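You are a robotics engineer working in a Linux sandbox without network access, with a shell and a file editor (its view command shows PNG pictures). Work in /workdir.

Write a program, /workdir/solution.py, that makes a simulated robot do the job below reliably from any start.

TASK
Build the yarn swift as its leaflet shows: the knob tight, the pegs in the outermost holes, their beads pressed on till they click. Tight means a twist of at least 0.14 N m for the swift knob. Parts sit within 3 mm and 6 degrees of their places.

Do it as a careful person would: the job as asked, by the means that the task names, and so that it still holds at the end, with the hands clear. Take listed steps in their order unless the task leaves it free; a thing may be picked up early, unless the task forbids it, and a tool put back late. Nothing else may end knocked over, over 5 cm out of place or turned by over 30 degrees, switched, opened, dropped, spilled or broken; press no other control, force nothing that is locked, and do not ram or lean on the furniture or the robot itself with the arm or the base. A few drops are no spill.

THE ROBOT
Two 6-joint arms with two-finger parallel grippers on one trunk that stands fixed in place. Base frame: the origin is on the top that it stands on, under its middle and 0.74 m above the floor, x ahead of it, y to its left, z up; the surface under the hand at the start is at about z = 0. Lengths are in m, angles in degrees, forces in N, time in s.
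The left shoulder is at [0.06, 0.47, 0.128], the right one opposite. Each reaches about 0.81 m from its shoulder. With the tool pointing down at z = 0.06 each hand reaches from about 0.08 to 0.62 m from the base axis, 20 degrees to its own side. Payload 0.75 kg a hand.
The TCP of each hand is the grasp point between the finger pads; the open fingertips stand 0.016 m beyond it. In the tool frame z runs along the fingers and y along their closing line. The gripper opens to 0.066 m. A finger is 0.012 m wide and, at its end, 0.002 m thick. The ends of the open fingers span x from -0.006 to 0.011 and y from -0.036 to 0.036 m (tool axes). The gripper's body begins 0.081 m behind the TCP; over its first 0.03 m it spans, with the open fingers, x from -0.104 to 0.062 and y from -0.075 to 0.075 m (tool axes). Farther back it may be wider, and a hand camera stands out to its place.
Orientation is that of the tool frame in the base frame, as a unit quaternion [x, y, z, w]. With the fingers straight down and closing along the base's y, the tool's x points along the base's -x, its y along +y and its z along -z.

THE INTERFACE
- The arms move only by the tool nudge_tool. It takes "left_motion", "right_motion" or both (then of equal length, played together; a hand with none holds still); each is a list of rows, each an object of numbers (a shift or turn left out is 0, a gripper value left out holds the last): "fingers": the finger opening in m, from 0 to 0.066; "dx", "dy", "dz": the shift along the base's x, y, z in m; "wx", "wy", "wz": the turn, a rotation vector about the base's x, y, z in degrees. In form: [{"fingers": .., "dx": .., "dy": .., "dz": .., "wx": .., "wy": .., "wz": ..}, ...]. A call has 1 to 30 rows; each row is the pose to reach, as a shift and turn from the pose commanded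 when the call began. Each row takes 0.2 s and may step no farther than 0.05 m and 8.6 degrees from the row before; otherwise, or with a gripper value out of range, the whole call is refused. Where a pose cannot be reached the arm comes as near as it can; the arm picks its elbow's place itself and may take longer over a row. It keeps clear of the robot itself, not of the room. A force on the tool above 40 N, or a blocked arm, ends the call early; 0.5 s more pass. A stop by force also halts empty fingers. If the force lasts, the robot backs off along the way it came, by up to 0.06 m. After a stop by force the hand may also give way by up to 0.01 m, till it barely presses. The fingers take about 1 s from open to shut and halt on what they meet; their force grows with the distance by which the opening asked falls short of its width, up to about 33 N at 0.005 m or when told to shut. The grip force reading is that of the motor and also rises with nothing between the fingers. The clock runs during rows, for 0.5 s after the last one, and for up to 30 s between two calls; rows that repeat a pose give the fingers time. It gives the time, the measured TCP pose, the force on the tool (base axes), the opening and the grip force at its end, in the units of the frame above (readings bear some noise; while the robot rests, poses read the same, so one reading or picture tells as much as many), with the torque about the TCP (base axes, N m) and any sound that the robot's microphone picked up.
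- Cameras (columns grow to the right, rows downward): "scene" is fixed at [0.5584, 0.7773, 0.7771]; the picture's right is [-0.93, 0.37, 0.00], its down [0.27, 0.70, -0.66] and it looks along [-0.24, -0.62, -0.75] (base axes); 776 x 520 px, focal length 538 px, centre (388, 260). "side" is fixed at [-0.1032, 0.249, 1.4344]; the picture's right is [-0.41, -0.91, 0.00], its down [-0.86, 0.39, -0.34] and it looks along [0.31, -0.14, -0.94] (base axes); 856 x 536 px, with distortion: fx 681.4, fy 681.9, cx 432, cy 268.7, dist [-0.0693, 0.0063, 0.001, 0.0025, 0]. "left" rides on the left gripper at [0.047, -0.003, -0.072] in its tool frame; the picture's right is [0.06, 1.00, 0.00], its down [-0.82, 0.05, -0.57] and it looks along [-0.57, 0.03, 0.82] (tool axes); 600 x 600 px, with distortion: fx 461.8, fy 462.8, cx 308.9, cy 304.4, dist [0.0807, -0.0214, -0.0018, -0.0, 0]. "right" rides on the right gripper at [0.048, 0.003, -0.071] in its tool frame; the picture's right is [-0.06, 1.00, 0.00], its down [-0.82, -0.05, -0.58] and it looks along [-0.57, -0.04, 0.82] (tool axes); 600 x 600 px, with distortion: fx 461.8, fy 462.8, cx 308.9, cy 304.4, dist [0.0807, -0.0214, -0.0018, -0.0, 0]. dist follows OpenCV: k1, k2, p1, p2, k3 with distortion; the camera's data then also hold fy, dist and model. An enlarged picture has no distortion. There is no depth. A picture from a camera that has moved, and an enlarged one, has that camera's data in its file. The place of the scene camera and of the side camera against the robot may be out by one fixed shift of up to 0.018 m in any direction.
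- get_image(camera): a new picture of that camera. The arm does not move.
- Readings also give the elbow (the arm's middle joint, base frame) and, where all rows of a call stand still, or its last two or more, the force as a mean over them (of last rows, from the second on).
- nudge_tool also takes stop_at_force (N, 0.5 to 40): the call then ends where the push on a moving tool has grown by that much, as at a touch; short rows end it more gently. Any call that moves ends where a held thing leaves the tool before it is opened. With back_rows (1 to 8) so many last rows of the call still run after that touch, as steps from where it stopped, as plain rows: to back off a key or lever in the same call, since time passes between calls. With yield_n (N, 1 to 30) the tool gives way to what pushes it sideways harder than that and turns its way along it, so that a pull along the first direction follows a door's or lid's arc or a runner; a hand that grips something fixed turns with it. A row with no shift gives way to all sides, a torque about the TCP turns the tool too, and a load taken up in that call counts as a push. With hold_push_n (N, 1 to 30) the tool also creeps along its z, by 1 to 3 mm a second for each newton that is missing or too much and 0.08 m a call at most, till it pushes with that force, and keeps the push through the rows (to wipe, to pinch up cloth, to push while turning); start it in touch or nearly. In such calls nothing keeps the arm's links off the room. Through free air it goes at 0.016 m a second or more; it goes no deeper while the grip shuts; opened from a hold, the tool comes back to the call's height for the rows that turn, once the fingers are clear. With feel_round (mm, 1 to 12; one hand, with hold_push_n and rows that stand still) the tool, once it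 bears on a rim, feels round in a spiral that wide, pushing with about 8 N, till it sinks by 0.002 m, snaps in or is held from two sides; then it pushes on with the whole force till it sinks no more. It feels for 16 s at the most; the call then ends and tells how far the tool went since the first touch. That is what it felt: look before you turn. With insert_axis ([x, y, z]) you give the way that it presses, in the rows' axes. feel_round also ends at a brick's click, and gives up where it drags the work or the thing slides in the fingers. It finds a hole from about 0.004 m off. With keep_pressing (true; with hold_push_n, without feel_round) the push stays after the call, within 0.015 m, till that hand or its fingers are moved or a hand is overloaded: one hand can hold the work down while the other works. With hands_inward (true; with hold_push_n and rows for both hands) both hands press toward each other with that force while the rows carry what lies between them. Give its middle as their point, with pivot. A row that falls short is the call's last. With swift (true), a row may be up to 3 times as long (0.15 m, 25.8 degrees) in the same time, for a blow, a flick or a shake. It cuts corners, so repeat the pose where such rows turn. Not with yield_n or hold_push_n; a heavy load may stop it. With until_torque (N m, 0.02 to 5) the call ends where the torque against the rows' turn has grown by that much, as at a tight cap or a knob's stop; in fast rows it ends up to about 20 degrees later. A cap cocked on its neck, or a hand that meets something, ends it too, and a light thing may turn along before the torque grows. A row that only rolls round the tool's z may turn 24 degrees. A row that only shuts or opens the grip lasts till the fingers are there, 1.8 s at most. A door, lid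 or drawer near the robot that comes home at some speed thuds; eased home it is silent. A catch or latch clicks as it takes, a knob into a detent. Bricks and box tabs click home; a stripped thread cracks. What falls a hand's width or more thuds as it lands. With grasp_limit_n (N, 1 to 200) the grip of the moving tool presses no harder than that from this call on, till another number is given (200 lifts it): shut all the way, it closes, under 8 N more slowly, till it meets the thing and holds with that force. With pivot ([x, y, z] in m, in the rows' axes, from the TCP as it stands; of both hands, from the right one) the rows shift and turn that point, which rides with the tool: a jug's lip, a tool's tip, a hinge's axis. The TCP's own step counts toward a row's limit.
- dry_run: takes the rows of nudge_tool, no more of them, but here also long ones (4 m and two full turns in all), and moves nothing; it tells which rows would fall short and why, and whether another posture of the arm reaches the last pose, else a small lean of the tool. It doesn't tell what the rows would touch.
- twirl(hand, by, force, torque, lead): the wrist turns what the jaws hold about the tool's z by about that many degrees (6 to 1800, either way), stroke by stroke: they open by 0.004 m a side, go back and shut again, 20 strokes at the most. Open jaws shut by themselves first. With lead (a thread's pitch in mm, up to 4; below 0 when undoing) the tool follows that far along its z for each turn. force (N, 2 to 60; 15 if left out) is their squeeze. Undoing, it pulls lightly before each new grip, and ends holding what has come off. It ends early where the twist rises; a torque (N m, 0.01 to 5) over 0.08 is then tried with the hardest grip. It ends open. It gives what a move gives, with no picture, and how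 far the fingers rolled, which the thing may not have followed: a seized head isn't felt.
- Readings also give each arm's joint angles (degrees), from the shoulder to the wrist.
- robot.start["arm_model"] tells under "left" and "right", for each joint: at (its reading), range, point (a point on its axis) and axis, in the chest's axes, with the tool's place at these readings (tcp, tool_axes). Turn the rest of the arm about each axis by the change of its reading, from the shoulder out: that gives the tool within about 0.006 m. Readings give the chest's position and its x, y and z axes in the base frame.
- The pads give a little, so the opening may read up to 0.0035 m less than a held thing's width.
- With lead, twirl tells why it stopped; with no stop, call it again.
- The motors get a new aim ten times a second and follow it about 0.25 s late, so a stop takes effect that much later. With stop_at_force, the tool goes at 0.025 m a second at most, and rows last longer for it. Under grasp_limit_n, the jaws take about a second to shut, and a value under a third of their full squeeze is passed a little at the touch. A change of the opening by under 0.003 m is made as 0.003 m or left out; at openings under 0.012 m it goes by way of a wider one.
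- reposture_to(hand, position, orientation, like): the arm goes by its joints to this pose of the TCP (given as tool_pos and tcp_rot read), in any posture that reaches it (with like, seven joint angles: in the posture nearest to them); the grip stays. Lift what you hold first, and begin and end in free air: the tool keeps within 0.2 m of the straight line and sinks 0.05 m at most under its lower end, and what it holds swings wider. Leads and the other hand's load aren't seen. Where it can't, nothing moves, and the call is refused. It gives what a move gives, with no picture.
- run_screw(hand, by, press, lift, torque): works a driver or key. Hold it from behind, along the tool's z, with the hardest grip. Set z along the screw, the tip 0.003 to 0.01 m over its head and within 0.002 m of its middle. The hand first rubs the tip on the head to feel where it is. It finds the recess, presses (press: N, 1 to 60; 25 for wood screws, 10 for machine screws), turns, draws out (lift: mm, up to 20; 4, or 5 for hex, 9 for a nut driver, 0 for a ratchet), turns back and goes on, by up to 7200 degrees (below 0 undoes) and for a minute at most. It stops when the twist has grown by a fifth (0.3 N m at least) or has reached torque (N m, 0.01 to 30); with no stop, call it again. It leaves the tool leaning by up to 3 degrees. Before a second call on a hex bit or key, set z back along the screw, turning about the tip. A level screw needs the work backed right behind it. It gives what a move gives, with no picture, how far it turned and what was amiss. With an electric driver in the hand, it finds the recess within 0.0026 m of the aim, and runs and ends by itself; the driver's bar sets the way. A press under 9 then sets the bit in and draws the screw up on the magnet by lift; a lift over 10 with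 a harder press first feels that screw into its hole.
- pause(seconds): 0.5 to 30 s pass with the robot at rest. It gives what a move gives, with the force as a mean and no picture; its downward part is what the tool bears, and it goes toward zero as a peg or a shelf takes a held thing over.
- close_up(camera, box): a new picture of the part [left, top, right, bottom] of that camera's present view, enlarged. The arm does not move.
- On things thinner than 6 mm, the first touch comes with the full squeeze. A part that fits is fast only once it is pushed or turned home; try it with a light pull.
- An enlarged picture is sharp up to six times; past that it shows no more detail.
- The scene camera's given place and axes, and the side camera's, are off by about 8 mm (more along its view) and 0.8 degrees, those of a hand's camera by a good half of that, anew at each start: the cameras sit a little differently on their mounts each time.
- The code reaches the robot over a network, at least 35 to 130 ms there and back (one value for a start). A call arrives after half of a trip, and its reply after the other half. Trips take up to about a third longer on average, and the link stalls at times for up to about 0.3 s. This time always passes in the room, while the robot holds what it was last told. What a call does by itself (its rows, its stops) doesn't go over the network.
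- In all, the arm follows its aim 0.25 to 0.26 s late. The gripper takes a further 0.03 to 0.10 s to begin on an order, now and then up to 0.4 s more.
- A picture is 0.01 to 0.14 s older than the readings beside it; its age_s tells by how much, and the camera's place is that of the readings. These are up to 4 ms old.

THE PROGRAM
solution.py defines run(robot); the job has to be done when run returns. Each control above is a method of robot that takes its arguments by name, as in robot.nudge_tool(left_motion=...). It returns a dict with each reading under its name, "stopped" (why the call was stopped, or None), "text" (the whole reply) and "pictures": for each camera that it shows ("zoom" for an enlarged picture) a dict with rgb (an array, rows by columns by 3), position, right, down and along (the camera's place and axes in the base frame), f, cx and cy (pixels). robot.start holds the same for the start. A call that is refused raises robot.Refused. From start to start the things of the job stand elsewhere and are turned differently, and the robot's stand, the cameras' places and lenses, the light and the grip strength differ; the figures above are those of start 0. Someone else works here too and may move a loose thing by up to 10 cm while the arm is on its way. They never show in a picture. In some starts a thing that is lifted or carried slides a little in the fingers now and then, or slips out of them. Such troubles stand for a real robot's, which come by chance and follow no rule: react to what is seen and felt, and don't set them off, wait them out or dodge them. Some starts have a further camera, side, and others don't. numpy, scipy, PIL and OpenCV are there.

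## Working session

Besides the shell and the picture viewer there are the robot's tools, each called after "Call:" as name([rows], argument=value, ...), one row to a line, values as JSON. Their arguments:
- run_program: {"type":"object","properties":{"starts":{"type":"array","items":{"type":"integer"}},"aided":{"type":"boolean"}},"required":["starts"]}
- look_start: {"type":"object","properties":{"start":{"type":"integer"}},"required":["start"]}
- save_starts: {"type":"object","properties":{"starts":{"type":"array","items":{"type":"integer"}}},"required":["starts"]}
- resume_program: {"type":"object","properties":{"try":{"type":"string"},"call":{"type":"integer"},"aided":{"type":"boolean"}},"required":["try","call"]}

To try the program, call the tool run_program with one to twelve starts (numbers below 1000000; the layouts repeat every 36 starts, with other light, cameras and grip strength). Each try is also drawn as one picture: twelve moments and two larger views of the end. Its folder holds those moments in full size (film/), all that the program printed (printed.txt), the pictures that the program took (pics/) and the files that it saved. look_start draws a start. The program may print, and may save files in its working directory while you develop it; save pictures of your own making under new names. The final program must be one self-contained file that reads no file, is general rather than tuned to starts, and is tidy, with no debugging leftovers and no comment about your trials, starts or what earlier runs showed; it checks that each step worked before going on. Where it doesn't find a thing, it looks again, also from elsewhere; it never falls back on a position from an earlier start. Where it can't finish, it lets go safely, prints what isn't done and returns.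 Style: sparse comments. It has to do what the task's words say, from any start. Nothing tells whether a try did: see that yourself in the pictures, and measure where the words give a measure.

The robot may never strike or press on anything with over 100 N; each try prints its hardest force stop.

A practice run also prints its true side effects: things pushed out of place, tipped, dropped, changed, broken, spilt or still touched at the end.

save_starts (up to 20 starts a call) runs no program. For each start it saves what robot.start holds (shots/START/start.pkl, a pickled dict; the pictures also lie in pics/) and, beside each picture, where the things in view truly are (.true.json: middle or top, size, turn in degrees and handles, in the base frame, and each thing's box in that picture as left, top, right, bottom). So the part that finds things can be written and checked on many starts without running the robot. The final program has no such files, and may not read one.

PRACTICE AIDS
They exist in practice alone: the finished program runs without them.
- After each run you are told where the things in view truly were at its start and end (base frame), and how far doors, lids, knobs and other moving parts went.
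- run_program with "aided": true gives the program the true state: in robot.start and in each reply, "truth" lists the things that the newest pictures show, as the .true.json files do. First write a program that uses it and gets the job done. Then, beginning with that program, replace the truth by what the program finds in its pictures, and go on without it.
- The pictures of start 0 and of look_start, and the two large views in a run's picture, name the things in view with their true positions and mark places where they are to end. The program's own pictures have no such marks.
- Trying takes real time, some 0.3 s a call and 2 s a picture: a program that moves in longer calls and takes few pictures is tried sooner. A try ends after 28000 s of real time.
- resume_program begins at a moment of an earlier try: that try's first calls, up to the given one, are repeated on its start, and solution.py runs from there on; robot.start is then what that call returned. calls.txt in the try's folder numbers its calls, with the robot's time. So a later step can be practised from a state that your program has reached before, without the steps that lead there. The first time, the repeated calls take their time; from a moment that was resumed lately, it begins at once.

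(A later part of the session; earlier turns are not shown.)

```bash
cd /workdir; wc -l src/*; cat src/a_arm.py
```

```text
  391 src/a_arm.py
  188 src/b_shapes.py
  276 src/c_view.py
  152 src/d_find.py
  132 src/e_plan.py
  702 src/f_job.py
 1841 total
"""Builds the yarn swift with two soft arms, guided by their hand cameras. Metres and degrees."""
from collections import namedtuple
from copy import copy
from functools import lru_cache

import cv2
import numpy as np
from scipy.optimize import least_squares
from scipy.spatial.distance import cdist
from scipy.spatial.transform import Rotation

UP = np.array([0., 0., 1.])
FLAT = np.array([1., 1., 0.])
OPEN = .066


class Failed(Exception):
    """A step did not work."""


def norm(v):
    return np.linalg.norm(v, axis=-1)


def unit(v):
    return v / np.maximum(norm(v), 1e-12)[..., None]


def wrap(angle, period=360):
    return (angle + period / 2) % period - period / 2


def heading(angle):
    return np.array([np.cos(np.radians(angle)), np.sin(np.radians(angle)), 0.])


def bearing(v):
    return np.degrees(np.arctan2(v[1], v[0]))


def rot_z(angle):
    c, s, _ = heading(angle)
    return np.array([[c, -s, 0], [s, c, 0], [0, 0, 1]])


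def rot_y(angle):
    c, s, _ = heading(angle)
    return np.array([[c, 0, s], [0, 1, 0], [-s, 0, c]])


def turn(vector):
    return cv2.Rodrigues(np.radians(np.asarray(vector, float)))[0]


def turn_of(R):
    return Rotation.from_matrix(R).as_rotvec(degrees=True)


def tilt_of(R):
    return np.degrees(np.arccos(np.clip(R[2, 2], -1, 1)))


def tilt_between(A, B):
    return np.degrees(np.arccos(np.clip((np.sum(A * B) - 1) / 2, -1, 1)))


def align(a, b):
    """The smallest rotation that takes the direction a to b."""
    return turn(unit(np.cross(a, b)) * np.degrees(np.arccos(np.clip(a @ b, -1, 1))))


def segment_distance(X, a, b):
    t = np.clip(((X - a) * (b - a)).sum(-1) / np.maximum(norm(b - a) ** 2, 1e-12), 0, 1)
    return norm(X - a - t[..., None] * (b - a))


def ball_line(a, b, radius, count):
    return np.c_[np.linspace(a, b, count), np.full(count, radius)]


def ball_ring(middle, reach, radius):
    around = np.linspace(0, 360, int(5 * reach / radius), endpoint=False)
    return np.array([[*(middle + reach * heading(a)), radius] for a in around])


def tool_axes(azimuth, pitch=0.):
    """Fingers down, closing across the azimuth; a negative pitch points them along it."""
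    return rot_z(azimuth) @ rot_y(pitch) @ np.diag([-1., 1., -1.])


def camera_axes(picture):
    u, _, v = np.linalg.svd(np.array([picture['right'], picture['down'], picture['along']], float).T)
    return u @ v


@lru_cache
def hand_boxes(gap):
    """Lowest and highest corners of boxes around the hand, in tool axes."""
    z = np.array([16, 9, 1, -10, -26, -46, -70])
    grown, y = np.minimum((16 - z[1:]) / 58, 1), gap * 500
    boxes = [((-4 - 24 * g, side * y, low), (8 + 20 * g, side * (y + 2 + 25 * g), high))
             for g, low, high in zip(grown, z[1:], z) for side in (1, -1)]
    boxes += [((-25, -75, -98), (25, 75, -70)), ((25, -14, -95), (63, 14, -72)),
              ((-120, -25, -140), (0, 25, -90)), ((-42, -42, -230), (42, 42, -98))]
    return np.min(boxes, 1) / 1000, np.max(boxes, 1) / 1000


class Link:
    """The robot, with its newest readings and what it has heard."""

    def __init__(self, robot):
        self.robot, self.readings, self.sounds, self.adrift = robot, robot.start, '', {'left', 'right'}

    def call(self, name, **arguments):
        try:
            reply = getattr(self.robot, name)(**arguments)
        except self.robot.Refused as refusal:
            raise Failed(f'{name} was refused: {refusal}')
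        if reply.get('stopped'):
            self.adrift = {'left', 'right'}
        if 'left_tool_pos' in reply:
            self.readings = reply
        self.sounds += ' ' + str(reply.get('heard') or '')
        return reply


class Arm:
    UPPER, FORE, HAND = np.array([.0596, 0, .3]), .3, .1998
    LOW = np.array([-170, -90, 20, -165, 8, -170])
    HIGH = np.array([170, 68, 168, 165, 123, 170])
    FRICTION = np.array([.3, .55, .45, .2, .15, .33])
    # Spread of the errors: joint zeros, camera turn and shift, base shift and turn.
    ERRORS = np.r_[1.5, 1, 1, 4, 3, 4, [.4] * 3, [.004] * 3, [.006] * 3, [.5] * 3]

    def __init__(self, link, name):
        self.link, self.name = link, name
        start = link.readings
        model, picture = start['arm_model'][name], start['pictures'][name]
        self.shoulder = np.add(start['chest position'], model['point'][1])
        self.side = 1 if name == 'right' else -1
        p, R = np.array(self.read('tool_pos')), Rotation.from_quat(self.read('tcp_rot')).as_matrix()
        self.mount = R.T @ (picture['position'] - p), R.T @ camera_axes(picture)
        self.errors, self.known = np.zeros(18), (None, None)
        self.command = self.joints()
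        self.load = self.offset = self.load_axes = self.table_colour = None

    def read(self, key):
        return self.link.readings[f'{self.name}_{key}']

    def chain(self, q):
        """Nominal elbow, wrist, TCP and tool axes."""
        R = rot_z(q[0]) @ rot_y(q[1])
        elbow = self.shoulder + R @ self.UPPER
        R = R @ rot_y(q[2])
        wrist = elbow + R[:, 2] * self.FORE
        R = R @ rot_z(q[3]) @ rot_y(q[4]) @ rot_z(q[5])
        return elbow, wrist, wrist + R[:, 2] * self.HAND, R

    def unchain(self, p, R):
        w = p - R[:, 2] * self.HAND - self.shoulder
        upper, bend = norm(self.UPPER), np.arctan2(self.UPPER[0], self.UPPER[2])
        e = np.arccos(np.clip((w @ w - upper ** 2 - self.FORE ** 2) / (2 * upper * self.FORE), -1, 1))
        lift = np.arctan2(norm(w[:2]), w[2]) - np.arctan2(self.FORE * np.sin(e), upper + self.FORE * np.cos(e))
        q = np.degrees([np.arctan2(w[1], w[0]), lift - bend, e + bend])
        M = (rot_z(q[0]) @ rot_y(q[1] + q[2])).T @ R
        return np.r_[q, bearing(M[:, 2]), tilt_of(M), bearing(M[2] * [-1, 1, 1])]

    def joints(self):
        """The joint readings, made finer by the reading of the tool's position."""
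        if self.known[0] is not self.link.readings:
            q = np.delete(self.read('joint angles'), 2) * [self.side, 1, 1, self.side, 1, self.side]
            p = self.chain(q)[2]
            J = np.array([self.chain(q + d)[2] - p for d in np.eye(6) / 10]).T * 10
            self.known = self.link.readings, q + J.T @ np.linalg.solve(J @ J.T + 2e-6 * np.eye(3), self.read('tool_pos') - p)
        return self.known[1].copy()

    def pose(self, q=None, errors=None):
        """The true TCP and tool axes at these joint readings."""
        e = self.errors if errors is None else errors
        p, R = self.chain((self.joints() if q is None else q) + e[:6])[2:]
        B = turn(e[15:])
        return B @ (p - self.shoulder) + self.shoulder + e[12:15], B @ R

    def camera(self, q, errors=None):
        e = self.errors if errors is None else errors
        p, R = self.pose(q, e)
        return p + R @ (self.mount[0] + e[9:12]), R @ turn(e[6:9]) @ self.mount[1]

    def solve(self, p, R):
        e = self.errors
        B = turn(e[15:])
        return self.unchain(B.T @ (p - self.shoulder - e[12:15]) + self.shoulder, B.T @ R) - e[:6]

    def slack(self, q):
        return min((q - self.LOW).min(), (self.HIGH - q).min())

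    def point(self, offset, q=None):
        p, R = self.pose(q)
        return p + R @ offset

    def rates(self, offset):
        """How a point of the hand moves per degree of each joint."""
        q = self.joints()
        return np.array([self.point(offset, q + d) - self.point(offset, q - d) for d in np.eye(6) / 2]).T

    def sag(self, q):
        return np.array([0, 2 * norm((self.chain(q)[1] - self.shoulder)[:2]), .5, 0, 0, 0])

    def play(self, commands, fingers=None, **options):
        """Sends joint commands as rows; returns why the motion was stopped, if it was."""
        for first in range(0, len(commands), 30):
            p0, R0 = self.chain(self.command)[2:]
            rows = []
            for q in commands[first:first + 30]:
                p, R = self.chain(q)[2:]
                rows.append(dict(zip(('dx', 'dy', 'dz', 'wx', 'wy', 'wz'), np.r_[p - p0, turn_of(R @ R0.T)].tolist())))
                if fingers is not None:
                    rows[-1]['fingers'] = float(np.clip(fingers, 0, OPEN))
            stopped = self.link.call('nudge_tool', **{self.name + '_motion': rows}, **options)['stopped']
            self.command = self.joints() if stopped else q.copy()
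            if stopped:
                return stopped
        return None

    def run(self, commands, fingers=None):
        stopped = self.play(commands, fingers)
        if stopped:
            raise Failed(f'the {self.name} arm was stopped: {stopped}')

    def push(self, goal, rows):
        self.run(np.linspace(self.command, goal, max(rows, len(self.bridge(self.command, goal))) + 1)[1:])

    def grip(self, opening):
        self.play([self.command], opening)
        return self.gap()

    def sync(self):
        """Ties the commanded pose to the measured one; only in free air."""
        q = self.joints()
        q = q - self.sag(q)
        p, R = self.chain(q)[2:]
        try:
            self.link.call('reposture_to', hand=self.name, position=p.tolist(),
                           orientation=Rotation.from_matrix(R).as_quat().tolist())
        except Failed:
            return
        self.command = q
        self.link.adrift.discard(self.name)

    def line(self, q, p, R=None):
        """Joints along the straight way from the joints q to a pose."""
        p0, R0 = self.pose(q)
        w = turn_of(R @ R0.T) if R is not None else np.zeros(3)
        n = int(max(norm(p - p0) / .012, norm(w) / 4)) + 1
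        way = [self.solve(p0 + (p - p0) * t, turn(w * t) @ R0) for t in np.arange(1, n + 1) / n]
        return [q] + [np.clip(s, self.LOW - 2, self.HIGH + 2) for s in way]

    def follow(self, legs, speed=.035, fingers=None):
        """Runs through legs of joint waypoints, leading each joint by its friction and sag."""
        rows = [legs[0][0]]
        for leg in legs:
            leg = np.array(leg)
            poses = [self.chain(q)[2:] for q in leg]
            steps = [max(norm(b[0] - a[0]) / speed, tilt_between(a[1], b[1]) / 7, abs(d).max() / 7, 1e-6)
                     for a, b, d in zip(poses, poses[1:], np.diff(leg, axis=0))]
            gone = np.r_[0, np.cumsum(steps)]
            n = int(gone[-1] + 1.7)
            marks = np.minimum(np.arange(1, n + 1) / (n - .7), 1) * gone[-1]
            rows += list(np.array([np.interp(marks, gone, joint) for joint in leg.T]).T)
        lead = self.command + self.sag(rows[0]) - rows[0]
        commands = [self.command]
        for a, b in zip(rows, rows[1:]):
            lead = np.clip(lead + 4 * (b - a), -self.FRICTION, self.FRICTION)
            commands += self.bridge(commands[-1], b + lead - self.sag(b))
        self.run(commands[1:], fingers)

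    def bridge(self, a, b):
        """Rows from one command to the next within the limits of a step."""
        (p0, R0), (p1, R1) = self.chain(a)[2:], self.chain(b)[2:]
        n = int(max(norm(p1 - p0) / .046, tilt_between(R0, R1) / 8.2)) + 1
        return list(np.linspace(a, b, n + 1)[1:])

    def move(self, p, R=None, speed=.012, fingers=None):
        self.follow([self.line(self.joints(), np.asarray(p, float), R)], speed, fingers)

    def rise(self, height, speed=.02):
        self.move(self.pose()[0] + height * UP, speed=speed)

    def nudge(self, offset, shift, rows=2):
        """Shifts a point of the hand a little, by the three joints that do so most finely."""
        q, step = self.joints(), np.zeros(6)
        step[[1, 3, 4]] = np.linalg.solve(self.rates(offset)[:, [1, 3, 4]], shift)
        self.push(q - self.sag(q) + (abs(step) > .08) * (.9 * step + self.FRICTION * np.sign(step)), rows)

    def settle(self, offset, X, tolerance=.0007, in_height=.0012, tries=4):
        for _ in range(tries):
            miss = X - self.point(offset)
            miss[2] *= abs(miss[2]) > in_height
            if norm(miss) < tolerance:
                return
            self.nudge(offset, miss)

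    def press(self, depth, rows=3):
        """Leans on what lies below, as hard as if to sink by that depth."""
        q, goal = self.joints(), self.command.copy()
        step = depth / -self.rates(np.zeros(3))[2, 1]
        goal[1] = q[1] + step + self.FRICTION[1] * np.sign(step) - self.sag(q)[1]
        self.push(goal, rows)

    def relax(self):
        self.push(self.joints() - self.sag(self.joints()), 2)

    def rub(self, offset, X, tries):
        """Slides a point of the load over a rim towards X, pressing lightly; tells whether it dropped in."""
        drag, last = .0015, None
        for k in range(tries):
            q, P, rates = self.joints(), self.point(offset), self.rates(offset)
            if P[2] < X[2] - .002:
                break
            miss, touching = (X - P)[:2], P[2] < X[2] + .002
            if last is not None:
                went = (P - last[0])[:2] @ last[1] / (last[1] @ last[1])
                drag = np.clip(drag + .001 * (went < .4) - .0007 * (went > 1.6), .0005, .005)
            if touching and norm(miss) < .0007:
                miss = .001 * heading(137 * k)[:2]
            last = (P, miss) if touching else None
            lean = np.linalg.solve(rates[:2, 3:5], miss * (1 + drag / norm(miss) if touching else .5))
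            goal = self.command.copy()
            goal[3:5] = lean + (q[3:5] + self.FRICTION[3:5] * np.clip(lean / .15, -1, 1) if touching else goal[3:5])
            goal[1] = q[1] + (X[2] - P[2] - .0035) / rates[2, 1] + self.FRICTION[1] - self.sag(q)[1]
            self.push(goal, 5)
        return self.point(offset)[2] < X[2] - .002

    def peck(self, offset, X):
        """Lets a point of the load down through X with a few newtons at most; tells whether it sank in."""
        stalls, P = 0, self.point(offset)
        while stalls < 2 and P[2] > X[2] - .0045:
            self.nudge(offset, (X - P) * FLAT * (P[2] > X[2]) - .0035 * UP)
            last, P = P, self.point(offset)
            trace('peck', miss=P - X)
            stalls = (stalls + 1) * (P[2] > last[2] - .0006)
        return stalls < 2

    def roll(self, angle, step=22, **options):
        """Turns about the tool's z, clockwise from above; returns why it was stopped, if it was."""
        return self.play(np.linspace(self.command, self.command + np.eye(6)[5] * angle, int(abs(angle) / step) + 2)[1:], **options)

    def take(self, part):
        p, R = self.pose()
        self.load, self.offset, self.load_axes = part, (part.p - p) @ R, R.T @ part.R

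    def carry(self):
        if self.load:
            p, R = self.pose()
            self.load.p, self.load.R = p + R @ self.offset, R @ self.load_axes

    def gap(self):
        return round(self.read('finger_gap'), 3)

    def holds(self):
        return self.load is not None and .004 < self.gap() < self.load.hold.width + .012

    def slid(self):
        """How far the load has slid from between the pads."""
        hold = self.load.hold
        return norm((self.offset + self.load_axes[:, 2] * hold.height - hold.bite * UP)[self.load.is_bar:])

    def balls(self):
        """The arm with its load, as an obstacle."""
        q = self.joints()
        (p, R), (elbow, wrist) = self.pose(), self.chain(q + self.errors[:6])[:2]
        P = np.vstack([np.stack(np.meshgrid(*[np.linspace(a, b, int((b - a) / .025) + 2) for a, b in zip(*box)]), -1).reshape(-1, 3)
                       for box in zip(*hand_boxes(self.gap()))])
        self.carry()
        return np.vstack([np.c_[P @ R.T + p, np.full(len(P), .005)], ball_line(elbow, wrist, .04, 8),
                          ball_line(self.shoulder, elbow, .045, 8), self.load.balls() if self.load else np.zeros((0, 4))])

    def clearance(self, q, gap, balls, loaded=False):
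        """How near the arm would come to the balls or to itself."""
        (p, R), (elbow, wrist) = self.pose(q), self.chain(q + self.errors[:6])[:2]
        room = (segment_distance(balls[:, :3], elbow, wrist) - balls[:, 3]).min() - .04
        own = [ball_line(self.shoulder * FLAT + .04 * UP, self.shoulder, .055, 3), ball_line(self.shoulder, elbow, .04, 8),
               ball_line(elbow, .7 * wrist + .3 * elbow, .015, 8)]
        balls = np.vstack([balls[norm(balls[:, :3] - p + .06 * R[:, 2]) < .25], *own])
        P, (low, high) = (balls[:, :3] - p) @ R, hand_boxes(gap)
        distance = norm(np.maximum(np.maximum(low - P[:, None], P[:, None] - high), 0)).min(1)
        if loaded:
            held = self.load.shape.balls()
            distance = np.minimum(distance, (cdist(P, held[:, :3] @ self.load_axes.T + self.offset) - held[:, 3]).min(1))
        distance -= balls[:, 3]
        return min(room, distance[:-8].min(), 5 * distance[-8:].min())
```

```bash
cd /workdir; cat src/b_shapes.py src/c_view.py
```

```text
class Shape:
    """A solid with its origin in the middle of its underside."""
    colour, height, radius, plain = '', 0, 0, .5

    def paint(self, P):
        return np.full(len(P), list(COLOURS).index(self.colour))

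    def entry(self, origin, directions):
        """How far along each ray the solid is first met; infinite for a miss."""
        middle, reach = UP * self.height / 2, np.hypot(self.radius, self.height / 2)
        nearest = directions @ (middle - origin)
        t = nearest[:, None] + np.linspace(-reach, reach, int(np.clip(reach / .0008, 30, 130)))
        hit = self.inside(origin + directions[:, None] * t[..., None]) & (t > 0)
        return np.where(hit, t, np.inf).min(1)


class Turned(Shape):
    def __init__(self, colour, millimetres, plain=.5):
        self.colour, self.profile, self.plain = colour, np.array(millimetres) / 1000, plain
        self.radius, self.height = self.profile.max(0)
        self.outer = self.profile[:self.profile[:, 1].argmax() + 1]

    def inside(self, P, skin=.0004):
        z = P[..., 2]
        r = np.interp(z, self.outer[:, 1] + np.arange(len(self.outer)) * 1e-9, self.outer[:, 0])
        return (z > self.outer[0, 1] + skin) & (z < self.height - skin) & (np.hypot(P[..., 0], P[..., 1]) < r - skin)

    def edges(self, eye, step):
        """Points and tangents of the outline and the sharp edges that face the eye."""
        profile, runs = self.profile, np.diff(self.profile, axis=0)
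        normals = unit(runs[:, ::-1] * [1, -1])
        away, toward = norm(eye[:2]), np.arctan2(eye[1], eye[0])
        points, tangents = [], []
        for i, (r, z) in enumerate(profile[1:-1], 1):
            a = np.linspace(0, 2 * np.pi, int(np.clip(2 * np.pi * r / step, 14, 200)), endpoint=False)
            below, above = (normals[j, 0] * (away * np.cos(a) - r) + normals[j, 1] * (eye[2] - z) > 0 for j in (i - 1, i))
            convex, sharp = normals[i - 1] @ runs[i] < 0, normals[i - 1] @ normals[i] < .8
            a = a[(below != above) & convex | below & above & sharp] + toward
            points.append(np.c_[r * np.cos(a), r * np.sin(a), np.full(len(a), z)])
            tangents.append(np.c_[-np.sin(a), np.cos(a), 0 * a])
        for (r, z), run, normal in zip(profile, runs, normals):
            k = (normal[0] * r - normal[1] * (eye[2] - z)) / (normal[0] * away + 1e-12)
            n = int(norm(run) / step + .5)
            if run[1] > 0 and abs(k) < 1 and n:
                for a in toward + np.arccos(k), toward - np.arccos(k):
                    lift = np.array([[np.cos(a), np.sin(a), 0], UP])
                    points.append(([r, z] + run * (np.arange(n)[:, None] + .5) / n) @ lift)
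                    tangents.append(np.tile(unit(run @ lift), (n, 1)))
        return np.vstack(points), np.vstack(tangents)

    @lru_cache
    def balls(self):
        z = np.linspace(self.outer[0, 1] + .004, self.height - .004, int(self.height / .009) + 1)
        r = np.interp(z, self.outer[:, 1], self.outer[:, 0])
        return np.array([[*(max(b - .006, 0) * heading(a)[:2]), h, min(b, .006)] for h, b in zip(z, r)
                         for a in np.linspace(0, 360, int(b / .0025) if b > .008 else 1, endpoint=False)])


class Bead(Shape):
    colour, height, radius = 'yellow', .024, .0131
    middle = UP * .012

    def inside(self, P, skin=.0004):
        return (norm(P - self.middle) < self.radius - skin) & (P[..., 2] > skin)

    def edges(self, eye, step):
        sight, k = unit(eye - self.middle), self.radius / norm(eye - self.middle)
        u = unit(np.cross(sight, [.3, .9, .1]))
        v = np.cross(sight, u)
        a = np.linspace(0, 2 * np.pi, int(np.clip(2 * np.pi * self.radius / step, 14, 200)), endpoint=False)[:, None]
        P = self.middle + self.radius * (k * sight + np.sqrt(1 - k * k) * (np.cos(a) * u + np.sin(a) * v))
        return P[P[:, 2] > 0], (np.cos(a) * v - np.sin(a) * u)[P[:, 2] > 0]

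    def balls(self):
        return np.array([[*self.middle, self.radius]])


class Bar(Shape):
    """An arm of the cross, along its x axis."""
    colour, height, radius, width = 'wood', .016, .165, .028
    NOTCH, BAND, HOLES = .0142, (.0404, .0745), (.09, .12, .15)

    def __init__(self, band, notch_up):
        self.band, self.notch_up = band, notch_up
        L, W, H, N = self.radius, self.width / 2, self.height, self.NOTCH
        floor, roof = (0, H / 2) if notch_up else (H / 2, H)
        lines = []
        for x in 1, -1:
            for y in 1, -1:
                side = (0, y, 0)
                lines += [((x * N, y * W, H), (x * L, y * W, H), UP, side), ((x * N, y * W, 0), (x * L, y * W, 0), -UP, side),
                          ((0, y * W, roof), (x * N, y * W, roof), UP, side), ((0, y * W, floor), (x * N, y * W, floor), -UP, side),
                          ((x * L, y * W, 0), (x * L, y * W, H), (x, 0, 0), side)]
                lines += [((x * b, y * W, 0), (x * b, y * W, H), side, side) for b in self.BAND]
            lines += [((x * L, -W, H), (x * L, W, H), UP, (x, 0, 0)), ((x * L, -W, 0), (x * L, W, 0), -UP, (x, 0, 0))]
            lines += [((x * b, -W, H), (x * b, W, H), UP, UP) for b in self.BAND]
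        self.lines = np.array(lines, float)
        self.holes = [(0, roof, .00415)] + [(x * h, H - .0003, .00505) for x in (1, -1) for h in self.HOLES]

    def paint(self, P):
        banded = (abs(P[:, 0]) > self.BAND[0]) & (abs(P[:, 0]) < self.BAND[1])
        return np.where(banded, list(COLOURS).index(self.band), list(COLOURS).index('wood'))

    def inside(self, P, skin=.0004):
        x, y, z = abs(P[..., 0]), abs(P[..., 1]), P[..., 2] - self.height / 2
        notch = (x < self.NOTCH + skin) & ((z if self.notch_up else -z) > -skin)
        return (x < self.radius - skin) & (y < self.width / 2 - skin) & (abs(z) < self.height / 2 - skin) & ~notch

    def edges(self, eye, step):
        points, tangents = [], []
        for a, b, one, other in self.lines:
            facing = (eye - a) @ one > 0, (eye - a) @ other > 0
            n = int(norm(b - a) / step + .5)
            if n and (facing[0] != facing[1] or facing[0] and one @ other > 0):
                points.append(a + (b - a) * (np.arange(n)[:, None] + .5) / n)
                tangents.append(np.tile(unit(b - a), (n, 1)))
        a = np.arange(14) * np.pi / 7
        for x, z, r in self.holes:
            points.append(np.c_[x + r * np.cos(a), r * np.sin(a), np.full(14, z)])
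            tangents.append(np.c_[-np.sin(a), np.cos(a), 0 * a])
        return np.vstack(points), np.vstack(tangents)

    @lru_cache
    def balls(self):
        return np.array([[x, y, .008, .009] for x in np.linspace(-.157, .157, 27) for y in (-.006, .006)])


# Brightness, red against blue and green against both, as logarithms over the table's colour; then their spreads.
COLOURS = {
    'table': (0, 0, 0, .2, .05, .025),
    'green': (-.5, .14, .15, .22, .06, .035),
    'wood': (-.15, .85, .03, .25, .12, .025),
    'yellow': (-.28, 1.36, .32, .28, .17, .06),
    'purple': (-.5, .3, -.42, .22, .08, .08),
    'white': (.25, .33, 0, .2, .06, .025),
    'teal': (-.37, -.49, .35, .25, .22, .1),
    'orange': (-.2, 1.24, -.08, .25, .14, .03),
    'brown': (-.62, .89, -.01, .16, .07, .02),
    'black': (-1.2, .24, -.01, .35, .08, .03),
}

SHAPES = {
    'foot': Turned('green', [(0, 0), (65, 1.2), (65, 9.2), (62, 11), (26, 17), (22.8, 21.7), (3.9, 22), (3.9, 116.5),
                             (2.8, 118), (0, 118)]),
    'column': Turned('wood', [(0, 0), (20, 0), (20, 8), (14, 16), (14, 34), (20, 42), (20, 50), (4.15, 50), (4.15, 49)]),
    'ring': Turned('white', [(0, 0), (19.8, .2), (19.9, 8.7), (4.15, 9), (4.15, 8)]),
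    'teal arm': Bar('teal', True),
    'orange arm': Bar('orange', False),
    'collar': Turned('yellow', [(0, 0), (11.6, 0), (11.9, 8.4), (4.15, 9), (4.15, 8)]),
    'knob': Turned('purple', [(0, 0), (16.2, 0), (16.8, 3), (16.8, 17), (14.3, 20), (0, 20)], .27),
    'peg': Turned('wood', [(0, 11), (8, 11), (8, 19), (7, 23), (7, 81), (4, 81), (4, 88), (3.3, 89), (0, 89)]),
    'bead': Bead(),
}

# Where a part is held: its width there, the height on the part and how far beyond the TCP the pads touch.
Hold = namedtuple('Hold', 'width height bite')
HOLDS = {
    'foot': Hold(.008, .056, .01), 'column': Hold(.04, .005, .0125), 'ring': Hold(.04, .005, .0125),
    'teal arm': Hold(.028, .005, .0125), 'orange arm': Hold(.028, .012, .01), 'collar': Hold(.024, .005, .0125),
    'knob': Hold(.033, .01, .009), 'peg': Hold(.014, .034, .01), 'bead': Hold(.026, .012, .007),
}
# The parts on the spindle in their order, and the heights of their undersides.
SEATS = {'column': .022, 'ring': .072, 'teal arm': .081, 'orange arm': .081, 'collar': .097, 'knob': .107}
KIT = {**dict.fromkeys(SEATS, 1), 'peg': 4, 'bead': 4}


class Part:
    def __init__(self, kind, p, R=None):
        self.kind, self.shape, self.hold = kind, SHAPES[kind], HOLDS[kind]
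        self.is_bar = isinstance(self.shape, Bar)
        self.p, self.R = np.array(p, float), np.eye(3) if R is None else R

    def world(self, P):
        return P @ self.R.T + self.p

    def local(self, X):
        return (X - self.p) @ self.R

    def shift(self, pivot, motion):
        R = turn(motion[3:])
        self.p, self.R = pivot + R @ (self.p - pivot) + motion[:3], R @ self.R
        return self

    def balls(self):
        balls = self.shape.balls()
        return np.c_[self.world(balls[:, :3]), balls[:, 3]]


def finger_corners(gap, side):
    """Corners of a hull around one finger, in tool axes."""
    rings = ((.0165, -.0035, .008, 0, .002), (-.035, -.024, .025, .004, .026), (-.05, -.028, .028, .005, .027))
    rings = [*np.linspace(*rings[:2], 5), rings[2]]
    return np.array([(x, side * (gap / 2 + y), z) for z, x0, x1, y0, y1 in rings for x in (x0, x1) for y in (y0, y1)])


class View:
    """A hand camera's picture, placed by the arm's present calibration."""

    def __init__(self, arm, picture, screens=()):
        self.arm, self.gap, self.screens = arm, arm.read('finger_gap'), screens
        R = camera_axes(picture) @ arm.mount[1].T
        self.q = arm.unchain(picture['position'] - R @ arm.mount[0], R)
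        self.f = np.array([picture['f'], picture.get('fy', picture['f'])], float)
        self.centre = np.array([picture['cx'], picture['cy']]) - .5
        self.distortion = np.array(picture.get('dist', np.zeros(5)), float)
        self.rgb = np.asarray(picture['rgb'])[..., :3]
        self.size = np.array(self.rgb.shape[1::-1])
        self.place()
        self.table = self.table_colour() if arm.table_colour is None else arm.table_colour
        self.cache = {}

    def place(self, fingers=(1, -1)):
        """Takes the camera's pose from the calibration, and masks these fingers and the screens."""
        self.p, self.R = self.arm.camera(self.q)
        p, R = self.arm.pose(self.q)
        mask = np.zeros(self.rgb.shape[:2], np.uint8)
        for corners in [finger_corners(self.gap, side) @ R.T + p for side in fingers] + [
                box for box in self.screens if ((box - self.p) @ self.R[:, 2]).min() > .02]:
            cv2.fillConvexPoly(mask, cv2.convexHull(np.clip(self.project(corners), -5000, 5000).astype(np.int32)), 1)
        margin = self.f[0] * (.016 if self.arm.errors.any() else .08)
        self.free = cv2.distanceTransform(1 - mask, cv2.DIST_L2, 3) > margin
        self.free[:3] = self.free[-3:] = self.free[:, :3] = self.free[:, -3:] = False

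    def between_fingers(self):
        """This view for what the hand holds: the fingers hide none of it, but their shade turns wood brown."""
        view, classes = copy(self), self.classes.copy()
        classes[..., list(COLOURS).index('wood')] += classes[..., list(COLOURS).index('brown')]
        view.cache = {**self.cache, 'classes': classes}
        view.place(())
        return view

    def table_colour(self):
        X = np.mgrid[0:.5:.01, -.5:.5:.01, 0:1].reshape(3, -1).T
        u = self.project(X)
        rgb = self.at(self.rgb, u)[self.at(self.free, u)].astype(float) + 1
        if len(rgb) < 20:
            rgb = self.rgb[self.free][::50].astype(float) + 1
        blueness = rgb[:, 2] / rgb[:, 0]
        usual = np.median(blueness[blueness >= np.median(blueness) * .9])
        return np.median(rgb[abs(np.log(blueness / usual)) <= .08], axis=0)

    def project(self, X):
        C = (X - self.p) @ self.R
        depth = np.maximum(C[..., 2], 1e-3)
        x, y = C[..., 0] / depth, C[..., 1] / depth
        k1, k2, p1, p2, k3 = self.distortion
        r = np.minimum(x * x + y * y, 1.2)
        g = 1 + r * (k1 + r * (k2 + r * k3))
        near = r < 1.2
        return np.stack([x * g + near * (2 * p1 * x * y + p2 * (r + 2 * x * x)),
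                         y * g + near * (2 * p2 * x * y + p1 * (r + 2 * y * y))], -1) * self.f + self.centre

    def at(self, image, u):
        i = np.clip(np.rint(u), 0, self.size - 1).astype(int)
        return image[i[..., 1], i[..., 0]]

    def sees(self, X):
        return self.at(self.free, self.project(X))

    def tones(self):
        logs = np.log((cv2.GaussianBlur(self.rgb.astype(np.float32), (0, 0), 1) + 8) / np.float32(self.table + 8))
        return logs @ np.float32([[1 / 3, 1, -.5], [1 / 3, 0, 1], [1 / 3, -1, -.5]])

    @property
    def classes(self):
        """For each pixel, how likely each of COLOURS is, from 0 to 255."""
        if 'classes' not in self.cache:
            tones = self.tones()
            fits = np.dstack([(1 + (((tones - c[:3]) / c[3:]) ** 2).sum(2) / 5) ** -4 / c[3:].prod()
                              for c in np.float32(list(COLOURS.values()))])
            self.cache['classes'] = (255 * fits / (fits.sum(2, keepdims=True) + .3)).astype(np.uint8)
        return self.cache['classes']

    def share(self, colour, u):
        return self.at(self.classes[..., list(COLOURS).index(colour)], u) / 255

    @property
    def contrast(self):
        if 'contrast' not in self.cache:
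            rgb = cv2.GaussianBlur(self.rgb.astype(np.float32), (0, 0), .8) / np.float32(self.table)
            self.cache['contrast'] = rgb @ np.float32([[1 / 3, 1.5, -1.5], [1 / 3, 0, 3], [1 / 3, -1.5, -1.5]])
        return self.cache['contrast']

    def nearest_edges(self, u, normals, reach):
        """Offsets along the normals to the most likely edge, and its strength."""
        t = np.arange(-reach - 1.5, reach + 1.6, .5)
        profile = 0
        for aside in -1.5, 0, 1.5:
            w = np.float32(u[:, None] + t[:, None] * normals[:, None] + aside * normals[:, None, ::-1] * [1, -1])
            profile = profile + cv2.remap(self.contrast, w[..., 0], w[..., 1], cv2.INTER_LINEAR, borderMode=cv2.BORDER_REPLICATE) / 3
        slope = norm(profile[:, 2:] - profile[:, :-2])
        a, b, c, t = slope[:, :-2], slope[:, 1:-1], slope[:, 2:], t[2:-2]
        merit = np.where((b >= a) & (b >= c), np.sqrt(b) * np.exp(-.75 * (t / reach) ** 2), 0)
        best = np.arange(len(u)), merit.argmax(1)
        a, b, c = a[best], b[best], c[best]
        return t[best[1]] + np.clip(.25 * (a - c) / np.minimum(a - 2 * b + c, -1e-6), -.5, .5), b * (merit[best] > 0)

    def hidden(self, X, parts):
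        out = np.zeros(len(X), bool)
        rays = unit(X - self.p)
        for part in parts:
            eye, directions = part.local(self.p), rays @ part.R
            middle = UP * part.shape.height / 2 - eye
            close = ~out & (norm(np.cross(directions, middle)) < np.hypot(part.shape.radius, part.shape.height / 2))
            if close.any():
                out[close] = part.shape.entry(eye, directions[close]) < norm(X - self.p)[close] - .0005
        return out

    def outline(self, part, others=(), pixels=6):
        """World points of the part's visible edges, with their tangents."""
        eye = part.local(self.p)
        P, T = part.shape.edges(eye, norm(eye) / self.f[0] * pixels)
        X, T = part.world(P), T @ part.R.T
        keep = self.sees(X)
        keep[keep] = ~self.hidden(X[keep], {part, *others})
        return X[keep], T[keep]

    def measure(self, part, others, reach):
        """Edge points, how their offsets change as they move, the offsets in pixels and their weights."""
        X, T = self.outline(part, others)
        if not len(X):
            return X, X, np.zeros(0), np.zeros(0)
        u = self.project(X)
        normals = unit(self.project(X + 1e-4 * T) - u)[:, ::-1] * [1, -1]
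        offsets, strength = self.nearest_edges(u, normals, reach)
        slopes = np.stack([((self.project(X + d) - u) * normals).sum(1) for d in np.eye(3) * 1e-5], 1) / 1e-5
        return X, slopes, offsets, np.clip((strength - .008) / .04, 0, 1)

    def match(self, part, shifts, others=()):
        """How well the colours inside and outside the outline agree, for each shift of the part."""
        eye = part.local(self.p)
        P, T = part.shape.edges(eye, max(part.shape.radius / 14, .003))
        aside = unit(np.cross(T, P - eye)) * max(.0022, 2.2 * norm(eye) / self.f[0])
        P = np.vstack([P + aside, P - aside])
        rays = unit(P - eye)
        depth = part.shape.entry(eye, rays)
        on = np.isfinite(depth)
        P[on] = eye + rays[on] * depth[on, None]
        rim = np.tile(on[:len(T)] != on[len(T):], 2)
        rim &= (part.kind != 'foot') | (P[:, 2] < .015)
        P, on = P[rim], on[rim]
        X = part.world(P)
        u = self.project(X + shifts[:, None])
        seen = self.at(self.free, u) & ~self.hidden(X, set(others) - {part})
        i = np.clip(np.rint(u), 0, self.size - 1).astype(int)
        agree = self.classes[i[..., 1], i[..., 0], part.shape.paint(P)] / 255 * seen
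        inner, outer = (agree[:, m].sum(1) / np.maximum(seen[:, m].sum(1), .45 * m.sum() + 1) for m in (on, ~on))
        return inner - outer


def robust(offsets, weights, scale):
    return weights / (1 + (offsets / scale) ** 2) ** 1.5


def fit(views, parts, spread, others=(), pivot=None, axes=np.eye(3), reaches=(7, 4, 2.5, 2)):
    """Moves the parts as one body onto their edges; returns the share of their outline that is met.

    spread is how far they may be from where they are now: shifts, then turns about the pivot, in the given axes.
    """
    pivot = parts[0].p.copy() if pivot is None else pivot
    basis = np.kron(np.eye(2), axes) * spread
    total, met = np.zeros(6), 0
    for reach in reaches:
        X, slopes, offsets, weights = map(np.concatenate, zip(*[
            view.measure(part, [*parts, *others], reach) for view in views for part in parts]))
        if len(X) < 10:
            return 0
        J = np.c_[slopes, np.radians(np.cross(X - pivot, slopes))] @ basis
        step = np.zeros(6)
        for scale in reach, reach / 2, reach / 3, reach / 4, reach / 4:
            w = robust(offsets - J @ step, weights, scale) / max(.8, reach / 3) ** 2
            step = np.linalg.solve(J.T @ (J * w[:, None]) + np.eye(6), J.T @ (w * offsets) - total)
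        for part in parts:
            part.shift(pivot, basis @ step)
        pivot, total = pivot + (basis @ step)[:3], total + step
        met = np.mean((abs(offsets - J @ step) < 1) * (weights > .2))
    return met


def grid(reach, step, axes=np.eye(3)[:2]):
    t = np.arange(-int(reach / step), int(reach / step) + 1) * step
    return np.stack(np.meshgrid(*[t] * len(axes)), -1).reshape(-1, len(axes)) @ axes


def spot_foot(view):
    """The foot as this one view places it, whatever the calibration, or None."""
    green = view.classes[..., list(COLOURS).index('green')] > 100
    green = cv2.morphologyEx(np.uint8(green & view.free), cv2.MORPH_OPEN, np.ones((5, 5)))
    _, _, stats, centres = cv2.connectedComponentsWithStats(green)
    best, best_match = None, .45
    for area, centre in zip(stats[1:, 4], centres[1:]):
        ray = unit(view.R @ np.r_[(centre - view.centre) / view.f, 1])
        distance = (.012 - view.p[2]) / min(ray[2], -.1)
        if distance > .8 or not .3 < area / (np.pi * (.065 * view.f[0] / distance) ** 2 * max(-ray[2], .1)) < 2.5:
            continue
        foot = Part('foot', view.p + ray * distance - .012 * UP)
        shifts = (grid(.04, .004)[:, None] + grid(.16 * distance, .02 * distance, ray[None])).reshape(-1, 3)
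        scores = view.match(foot, shifts)
        if scores.max() > best_match:
            foot.p += shifts[scores.argmax()]
            best, best_match = foot, scores.max()
    if best and fit([view], [best], [.02, .02, .02, 5, 5, 0], reaches=(9, 7, 5, 3, 2)) > .45:
        return best
    return None


def calibrate_roughly(arms, sightings):
    """Finds the arms' errors from views of the foot; returns the foot."""
    middle = np.median([foot.p[:2] for _, foot in sightings], axis=0)
    seen = [(view, (foot.p - view.p) @ view.R, foot.R[:, 2] @ view.R) for view, foot in sightings
            if norm(foot.p[:2] - middle) < .12]

    def misfit(x, scale):
        errors = dict(zip(arms, x[2:].reshape(len(arms), -1) * Arm.ERRORS))
        out = [x[2:]]
        for view, offset, normal in seen:
            p, R = view.arm.camera(view.q, errors[view.arm])
            miss, ray = p + R @ offset - [*x[:2], 0], R @ unit(offset)
            r = np.r_[(miss - .8 * ray * (ray @ miss)) / (.003 * norm(offset)), (R @ normal)[:2] / .015]
            out.append(r * scale / (norm(r) + 1e-9) * np.sqrt(np.log1p(r @ r / scale ** 2)))
        return np.concatenate(out)

    x = np.r_[middle, np.zeros(18 * len(arms))]
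    for scale in 20, 4:
        x = least_squares(misfit, x, x_scale='jac', max_nfev=30, args=(scale,)).x
    for arm, errors in zip(arms, x[2:].reshape(len(arms), -1)):
        arm.errors = errors * Arm.ERRORS
    return Part('foot', [*x[:2], 0])


def calibrate(arms, views, parts, reaches):
    """Adjusts the arms' errors and the parts' places on the table to all edges in all views."""
    first = 18 * len(arms)
    size = first + 3 * len(parts)
    for reach in reaches:
        blocks = []
        for view in views:
            view.place()
            moved = [view.arm.camera(view.q, view.arm.errors + d) for d in np.diag(Arm.ERRORS) / 100]
            twists = 100 * np.array([np.r_[p - view.p, np.radians(turn_of(R @ view.R.T))] for p, R in moved])
            for k, part in enumerate(parts):
                X, slopes, offsets, weights = view.measure(part, parts, reach)
                J = np.zeros((len(X), size))
                a = 18 * arms.index(view.arm)
                J[:, a:a + 18] = -np.c_[slopes, np.cross(X - view.p, slopes)] @ twists.T
                J[:, first + 3 * k:][:, :2] = slopes[:, :2] * .01
                if part.is_bar:
                    J[:, first + 3 * k + 2] = np.radians(np.cross(X - part.p, slopes)[:, 2])
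                blocks.append((J, offsets, weights * min(1, (60 / (len(X) + 1)) ** .5)))
        J, offsets, weights = map(np.concatenate, zip(*blocks))
        total = np.r_[np.concatenate([arm.errors / Arm.ERRORS for arm in arms]), np.zeros(size - first)]
        step = np.zeros(size)
        for scale in reach, reach / 2, reach / 3, reach / 4:
            w = robust(offsets - J @ step, weights, scale)
            step = np.linalg.solve(J.T @ (J * w[:, None]) + np.eye(size), J.T @ (w * offsets) - total)
        for arm, d in zip(arms, step[:first].reshape(-1, 18)):
            arm.errors = arm.errors + d * Arm.ERRORS
        for part, d in zip(parts, step[first:].reshape(-1, 3)):
            part.shift(part.p, np.r_[d[:2] * .01, 0, 0, 0, d[2]])
    for view in views:
        view.place()
    return np.median(abs(offsets - J @ step))
```

```bash
cd /workdir; cat src/d_find.py
```

```text
class Table:
    """The table from above: where it is bare, and where the leaflets and the wall stand."""
    CELL = .005

    def __init__(self, views):
        self.cells = np.moveaxis(np.mgrid[-.1:.8:self.CELL, -.7:.7:self.CELL, 0:1][..., 0], 0, -1)
        bare, white, count = np.zeros((3, *self.cells.shape[:2]))
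        for view in views:
            u = view.project(self.cells)
            seen = view.at(view.free, u) & (norm(self.cells - view.p) < 3 * view.p[2])
            bare = np.maximum(bare, seen * view.share('table', u))
            white, count = white + seen * view.share('white', u), count + seen
        bare = cv2.morphologyEx(np.uint8(bare > .6), cv2.MORPH_OPEN, np.ones((3, 3)))
        paper = cv2.blur((white / np.maximum(count, 1) > .3) * 1., (7, 7)) > .3
        paper = np.uint8(paper & (bare == 0) & (self.cells[..., 0] > .33))
        paper = cv2.morphologyEx(paper, cv2.MORPH_OPEN, np.ones((7, 15)))
        self.depth = np.cumsum(np.maximum.accumulate(paper), axis=0) * self.CELL
        _, labels, stats, _ = cv2.connectedComponentsWithStats(bare & (self.depth == 0))
        top = cv2.findNonZero(np.uint8(labels == 1 + stats[1:, 4].argmax()))
        self.top = cv2.fillConvexPoly(np.zeros_like(bare), cv2.convexHull(top), 1) & (self.depth < .012)
        self.room = cv2.distanceTransform(self.top, cv2.DIST_L2, 5) * self.CELL
        self.bare = bare > 0

    def at(self, image, X):
        i = np.rint((X - self.cells[0, 0])[..., :2] / self.CELL).astype(int)
        i = np.clip(i, 0, np.array(image.shape) - 1)
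        return image[i[..., 0], i[..., 1]]

    def balls(self, parts):
        """The leaning leaflets, and whatever else covers the table apart from these parts."""
        depth, cells = self.depth[::2, ::4], self.cells[::2, ::4]
        slope = (depth > 0) & (depth < .2)
        leaflets = np.c_[cells[slope][:, :2] + [.008, 0], depth[slope] * 1.37 - .006, np.full(slope.sum(), .01)]
        covered = (self.top > 0) & ~self.bare & (self.depth == 0)
        for part in parts:
            half = part.R[:, 0] * (part.shape.radius - .014) * part.is_bar
            reach = .028 if part.is_bar else part.shape.radius + .014
            covered &= (segment_distance(self.cells, part.p - half, part.p + half) > reach) | (part.kind == 'peg')
        covered = cv2.erode(np.uint8(covered), np.ones((3, 3)))
        cells = self.cells[::2, ::2][cv2.dilate(covered, np.ones((2, 2)))[::2, ::2] > 0]
        return np.vstack([leaflets, np.c_[cells + .013 * UP, np.full(len(cells), .007)]])


def merit(views, part, others=()):
    """Fits a part that stands on the table; tells from 0 to 1 how well its edges and colours agree."""
    views = [view for view in views if len(view.outline(part, others)[0]) >= 8]
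    if not views:
        return 0
    edges = fit(views, [part], [.004, .004, 0, 0, 0, 3 * part.is_bar], others, reaches=(4, 3, 2))
    colours = sorted(view.match(part, np.zeros((1, 3)), others)[0] for view in views)
    return edges * max(np.mean(colours[len(colours) // 2:]), 0)


def peaks(places, scores, floor, apart):
    out = []
    for i in np.argsort(-scores):
        if scores[i] < floor:
            break
        if all(norm(places[i] - places[j]) > apart for j in out):
            out.append(i)
    return out


def round_places(views, kind, table):
    shape, base = SHAPES[kind], .009 * (kind == 'peg')
    cells = np.mgrid[-.1:.75:.0025, -.7:.7:.0025, base:1].reshape(3, -1).T
    cells = cells[table.at(table.room, cells) > 0]
    total = np.zeros(len(cells))
    for view in views:
        coloured = cv2.dilate(view.classes[..., list(COLOURS).index(shape.colour)], np.ones((9, 9))) * view.free
        likely = np.flatnonzero((view.at(coloured, view.project(cells + UP * (.012 if kind == 'foot' else shape.height * .6))) > 150)
                                & (norm(cells - view.p) < .7))
        tiles = np.floor(cells[likely] / .08) @ [100, 1, 0]
        for tile in np.unique(tiles):
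            members = likely[tiles == tile]
            middle = cells[members].mean(0)
            total[members] += np.maximum(view.match(Part(kind, middle), cells[members] - middle), 0) ** 2
    return [Part(kind, cells[i]) for i in peaks(cells, total, .2, .02)[:12]]


def bar_places(views, kind, table):
    shape, X = SHAPES[kind], table.cells + UP * Bar.height
    colours, total = 0, 1e-3
    for view in views:
        u = view.project(X)
        weight = view.at(view.free, u) * view.p[2] ** 4 / norm(X - view.p) ** 6
        colours, total = colours + weight * [view.share(shape.band, u), view.share('wood', u)], total + weight
    band, wood = np.float32(colours / total * table.top)
    around, scores, yaws = grid(.171, table.CELL).reshape(69, 69, 3).transpose(1, 0, 2), [], np.arange(0, 180, 2)
    for yaw in yaws:
        x, y, _ = np.moveaxis(abs(around @ rot_z(yaw)), -1, 0)
        on, banded = (x < shape.radius) & (y < shape.width / 2), (x > Bar.BAND[0]) & (x < Bar.BAND[1])
        scores.append(np.prod([cv2.filter2D(image, -1, np.float32(mask / mask.sum()))
                               for image, mask in ((band, on & banded), (wood, on & ~banded))], axis=0).ravel())
    cells, scores = table.cells.reshape(-1, 3), np.array(scores)
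    places = [Part(kind, cells[i], rot_z(yaws[scores[:, i].argmax()])) for i in peaks(cells, scores.max(0), .08, .05)[:3]]
    for place in places:
        fit(views, [place], [.005, .005, 0, 0, 0, 3], reaches=(10, 7))
    return places


def detect(views, wanted, table, known=()):
    """Finds the wanted number of each kind of part on the table, apart from the known ones."""
    ranked = []
    kinds = set(wanted) | ({'bead', 'collar'} if {'bead', 'collar'} & set(wanted) else set())
    for kind in sorted(kinds):
        places = (bar_places if isinstance(SHAPES[kind], Bar) else round_places)(views, kind, table)
        ranked += [(merit(views, place, known), place) for place in places]
    taken = []
    for score, place in sorted(ranked, key=lambda entry: -entry[0]):
        if score > .18 and all(norm((place.p - other.p)[:2]) > .015 or other.p[2] > .03 for other in [*known, *taken]):
            place.score = score
            taken.append(place)
    return [place for kind, count in wanted.items() for place in [t for t in taken if t.kind == kind][:count]]


def relocate(views, parts, reach, others=(), step=.0015):
    """Shifts parts that stand on the table to where their colours fit best."""
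    shifts = grid(reach, step)
    scores = sum(view.match(part, shifts, [*parts, *others]) for view in views for part in parts)
    best = shifts[np.argmax(scores - .1 * norm(shifts) / reach)]
    for part in parts:
        part.p = part.p + best


def likeliest(views, guesses, shifts, count, others=()):
    """The few guesses whose colours fit best, each moved by its best shift."""
    scores = np.array([sum(view.match(guess, shifts, others) for view in views) - 2 * norm(shifts) for guess in guesses])
    return [Part(guesses[i].kind, guesses[i].p + shifts[scores[i].argmax()], guesses[i].R) for i in np.argsort(-scores.max(1))[:count]]


def fit_load(view, part):
    """Fits the part that the camera's own hand holds, however it has slid; returns the share of its outline met."""
    view, (p, R) = view.between_fingers(), view.arm.pose()
    pads, long = p + R[:, 2] * part.hold.bite, part.is_bar or part.shape.height > .04

    def refine(guess, lean, reaches):
        guess, lean = copy(guess), lean * (part.kind != 'bead')
        fit([view], [guess], [.003, .001 + lean / 3000, .003, lean, lean, part.is_bar], (), pads, R, reaches)
        met = fit([view], [guess], [.002, .001, .002, long, 2 * long, part.is_bar], (), pads, R, (4, 3, 2, 2))
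        return met - .08 * (lean > 0 and not long), guess

    slid, = likeliest([view], [part], grid(.008, .001, R.T[::2]), 1)
    fits = [refine(part, 0, ()), refine(slid, 0, (12, 8, 5)), refine(slid, 3, (14, 9, 6, 4))]
    if max(met for met, _ in fits) < part.shape.plain:
        guesses = [copy(part).shift(pads, np.r_[0, 0, 0, angles]).shift(pads, np.r_[depth * R[:, 2], 0, 0, 0])
                   for angles in grid(30, 7.5, R.T[:2]) for depth in np.arange(0, part.shape.height, .015)]
        fits += [refine(guess, 6, (20, 14, 9, 6, 4)) for guess in likeliest([view], guesses, grid(.0095, .003, R.T), 8)]
    met, best = max(fits, key=lambda entry: entry[0])
    part.p, part.R = best.p, best.R
    return met
```

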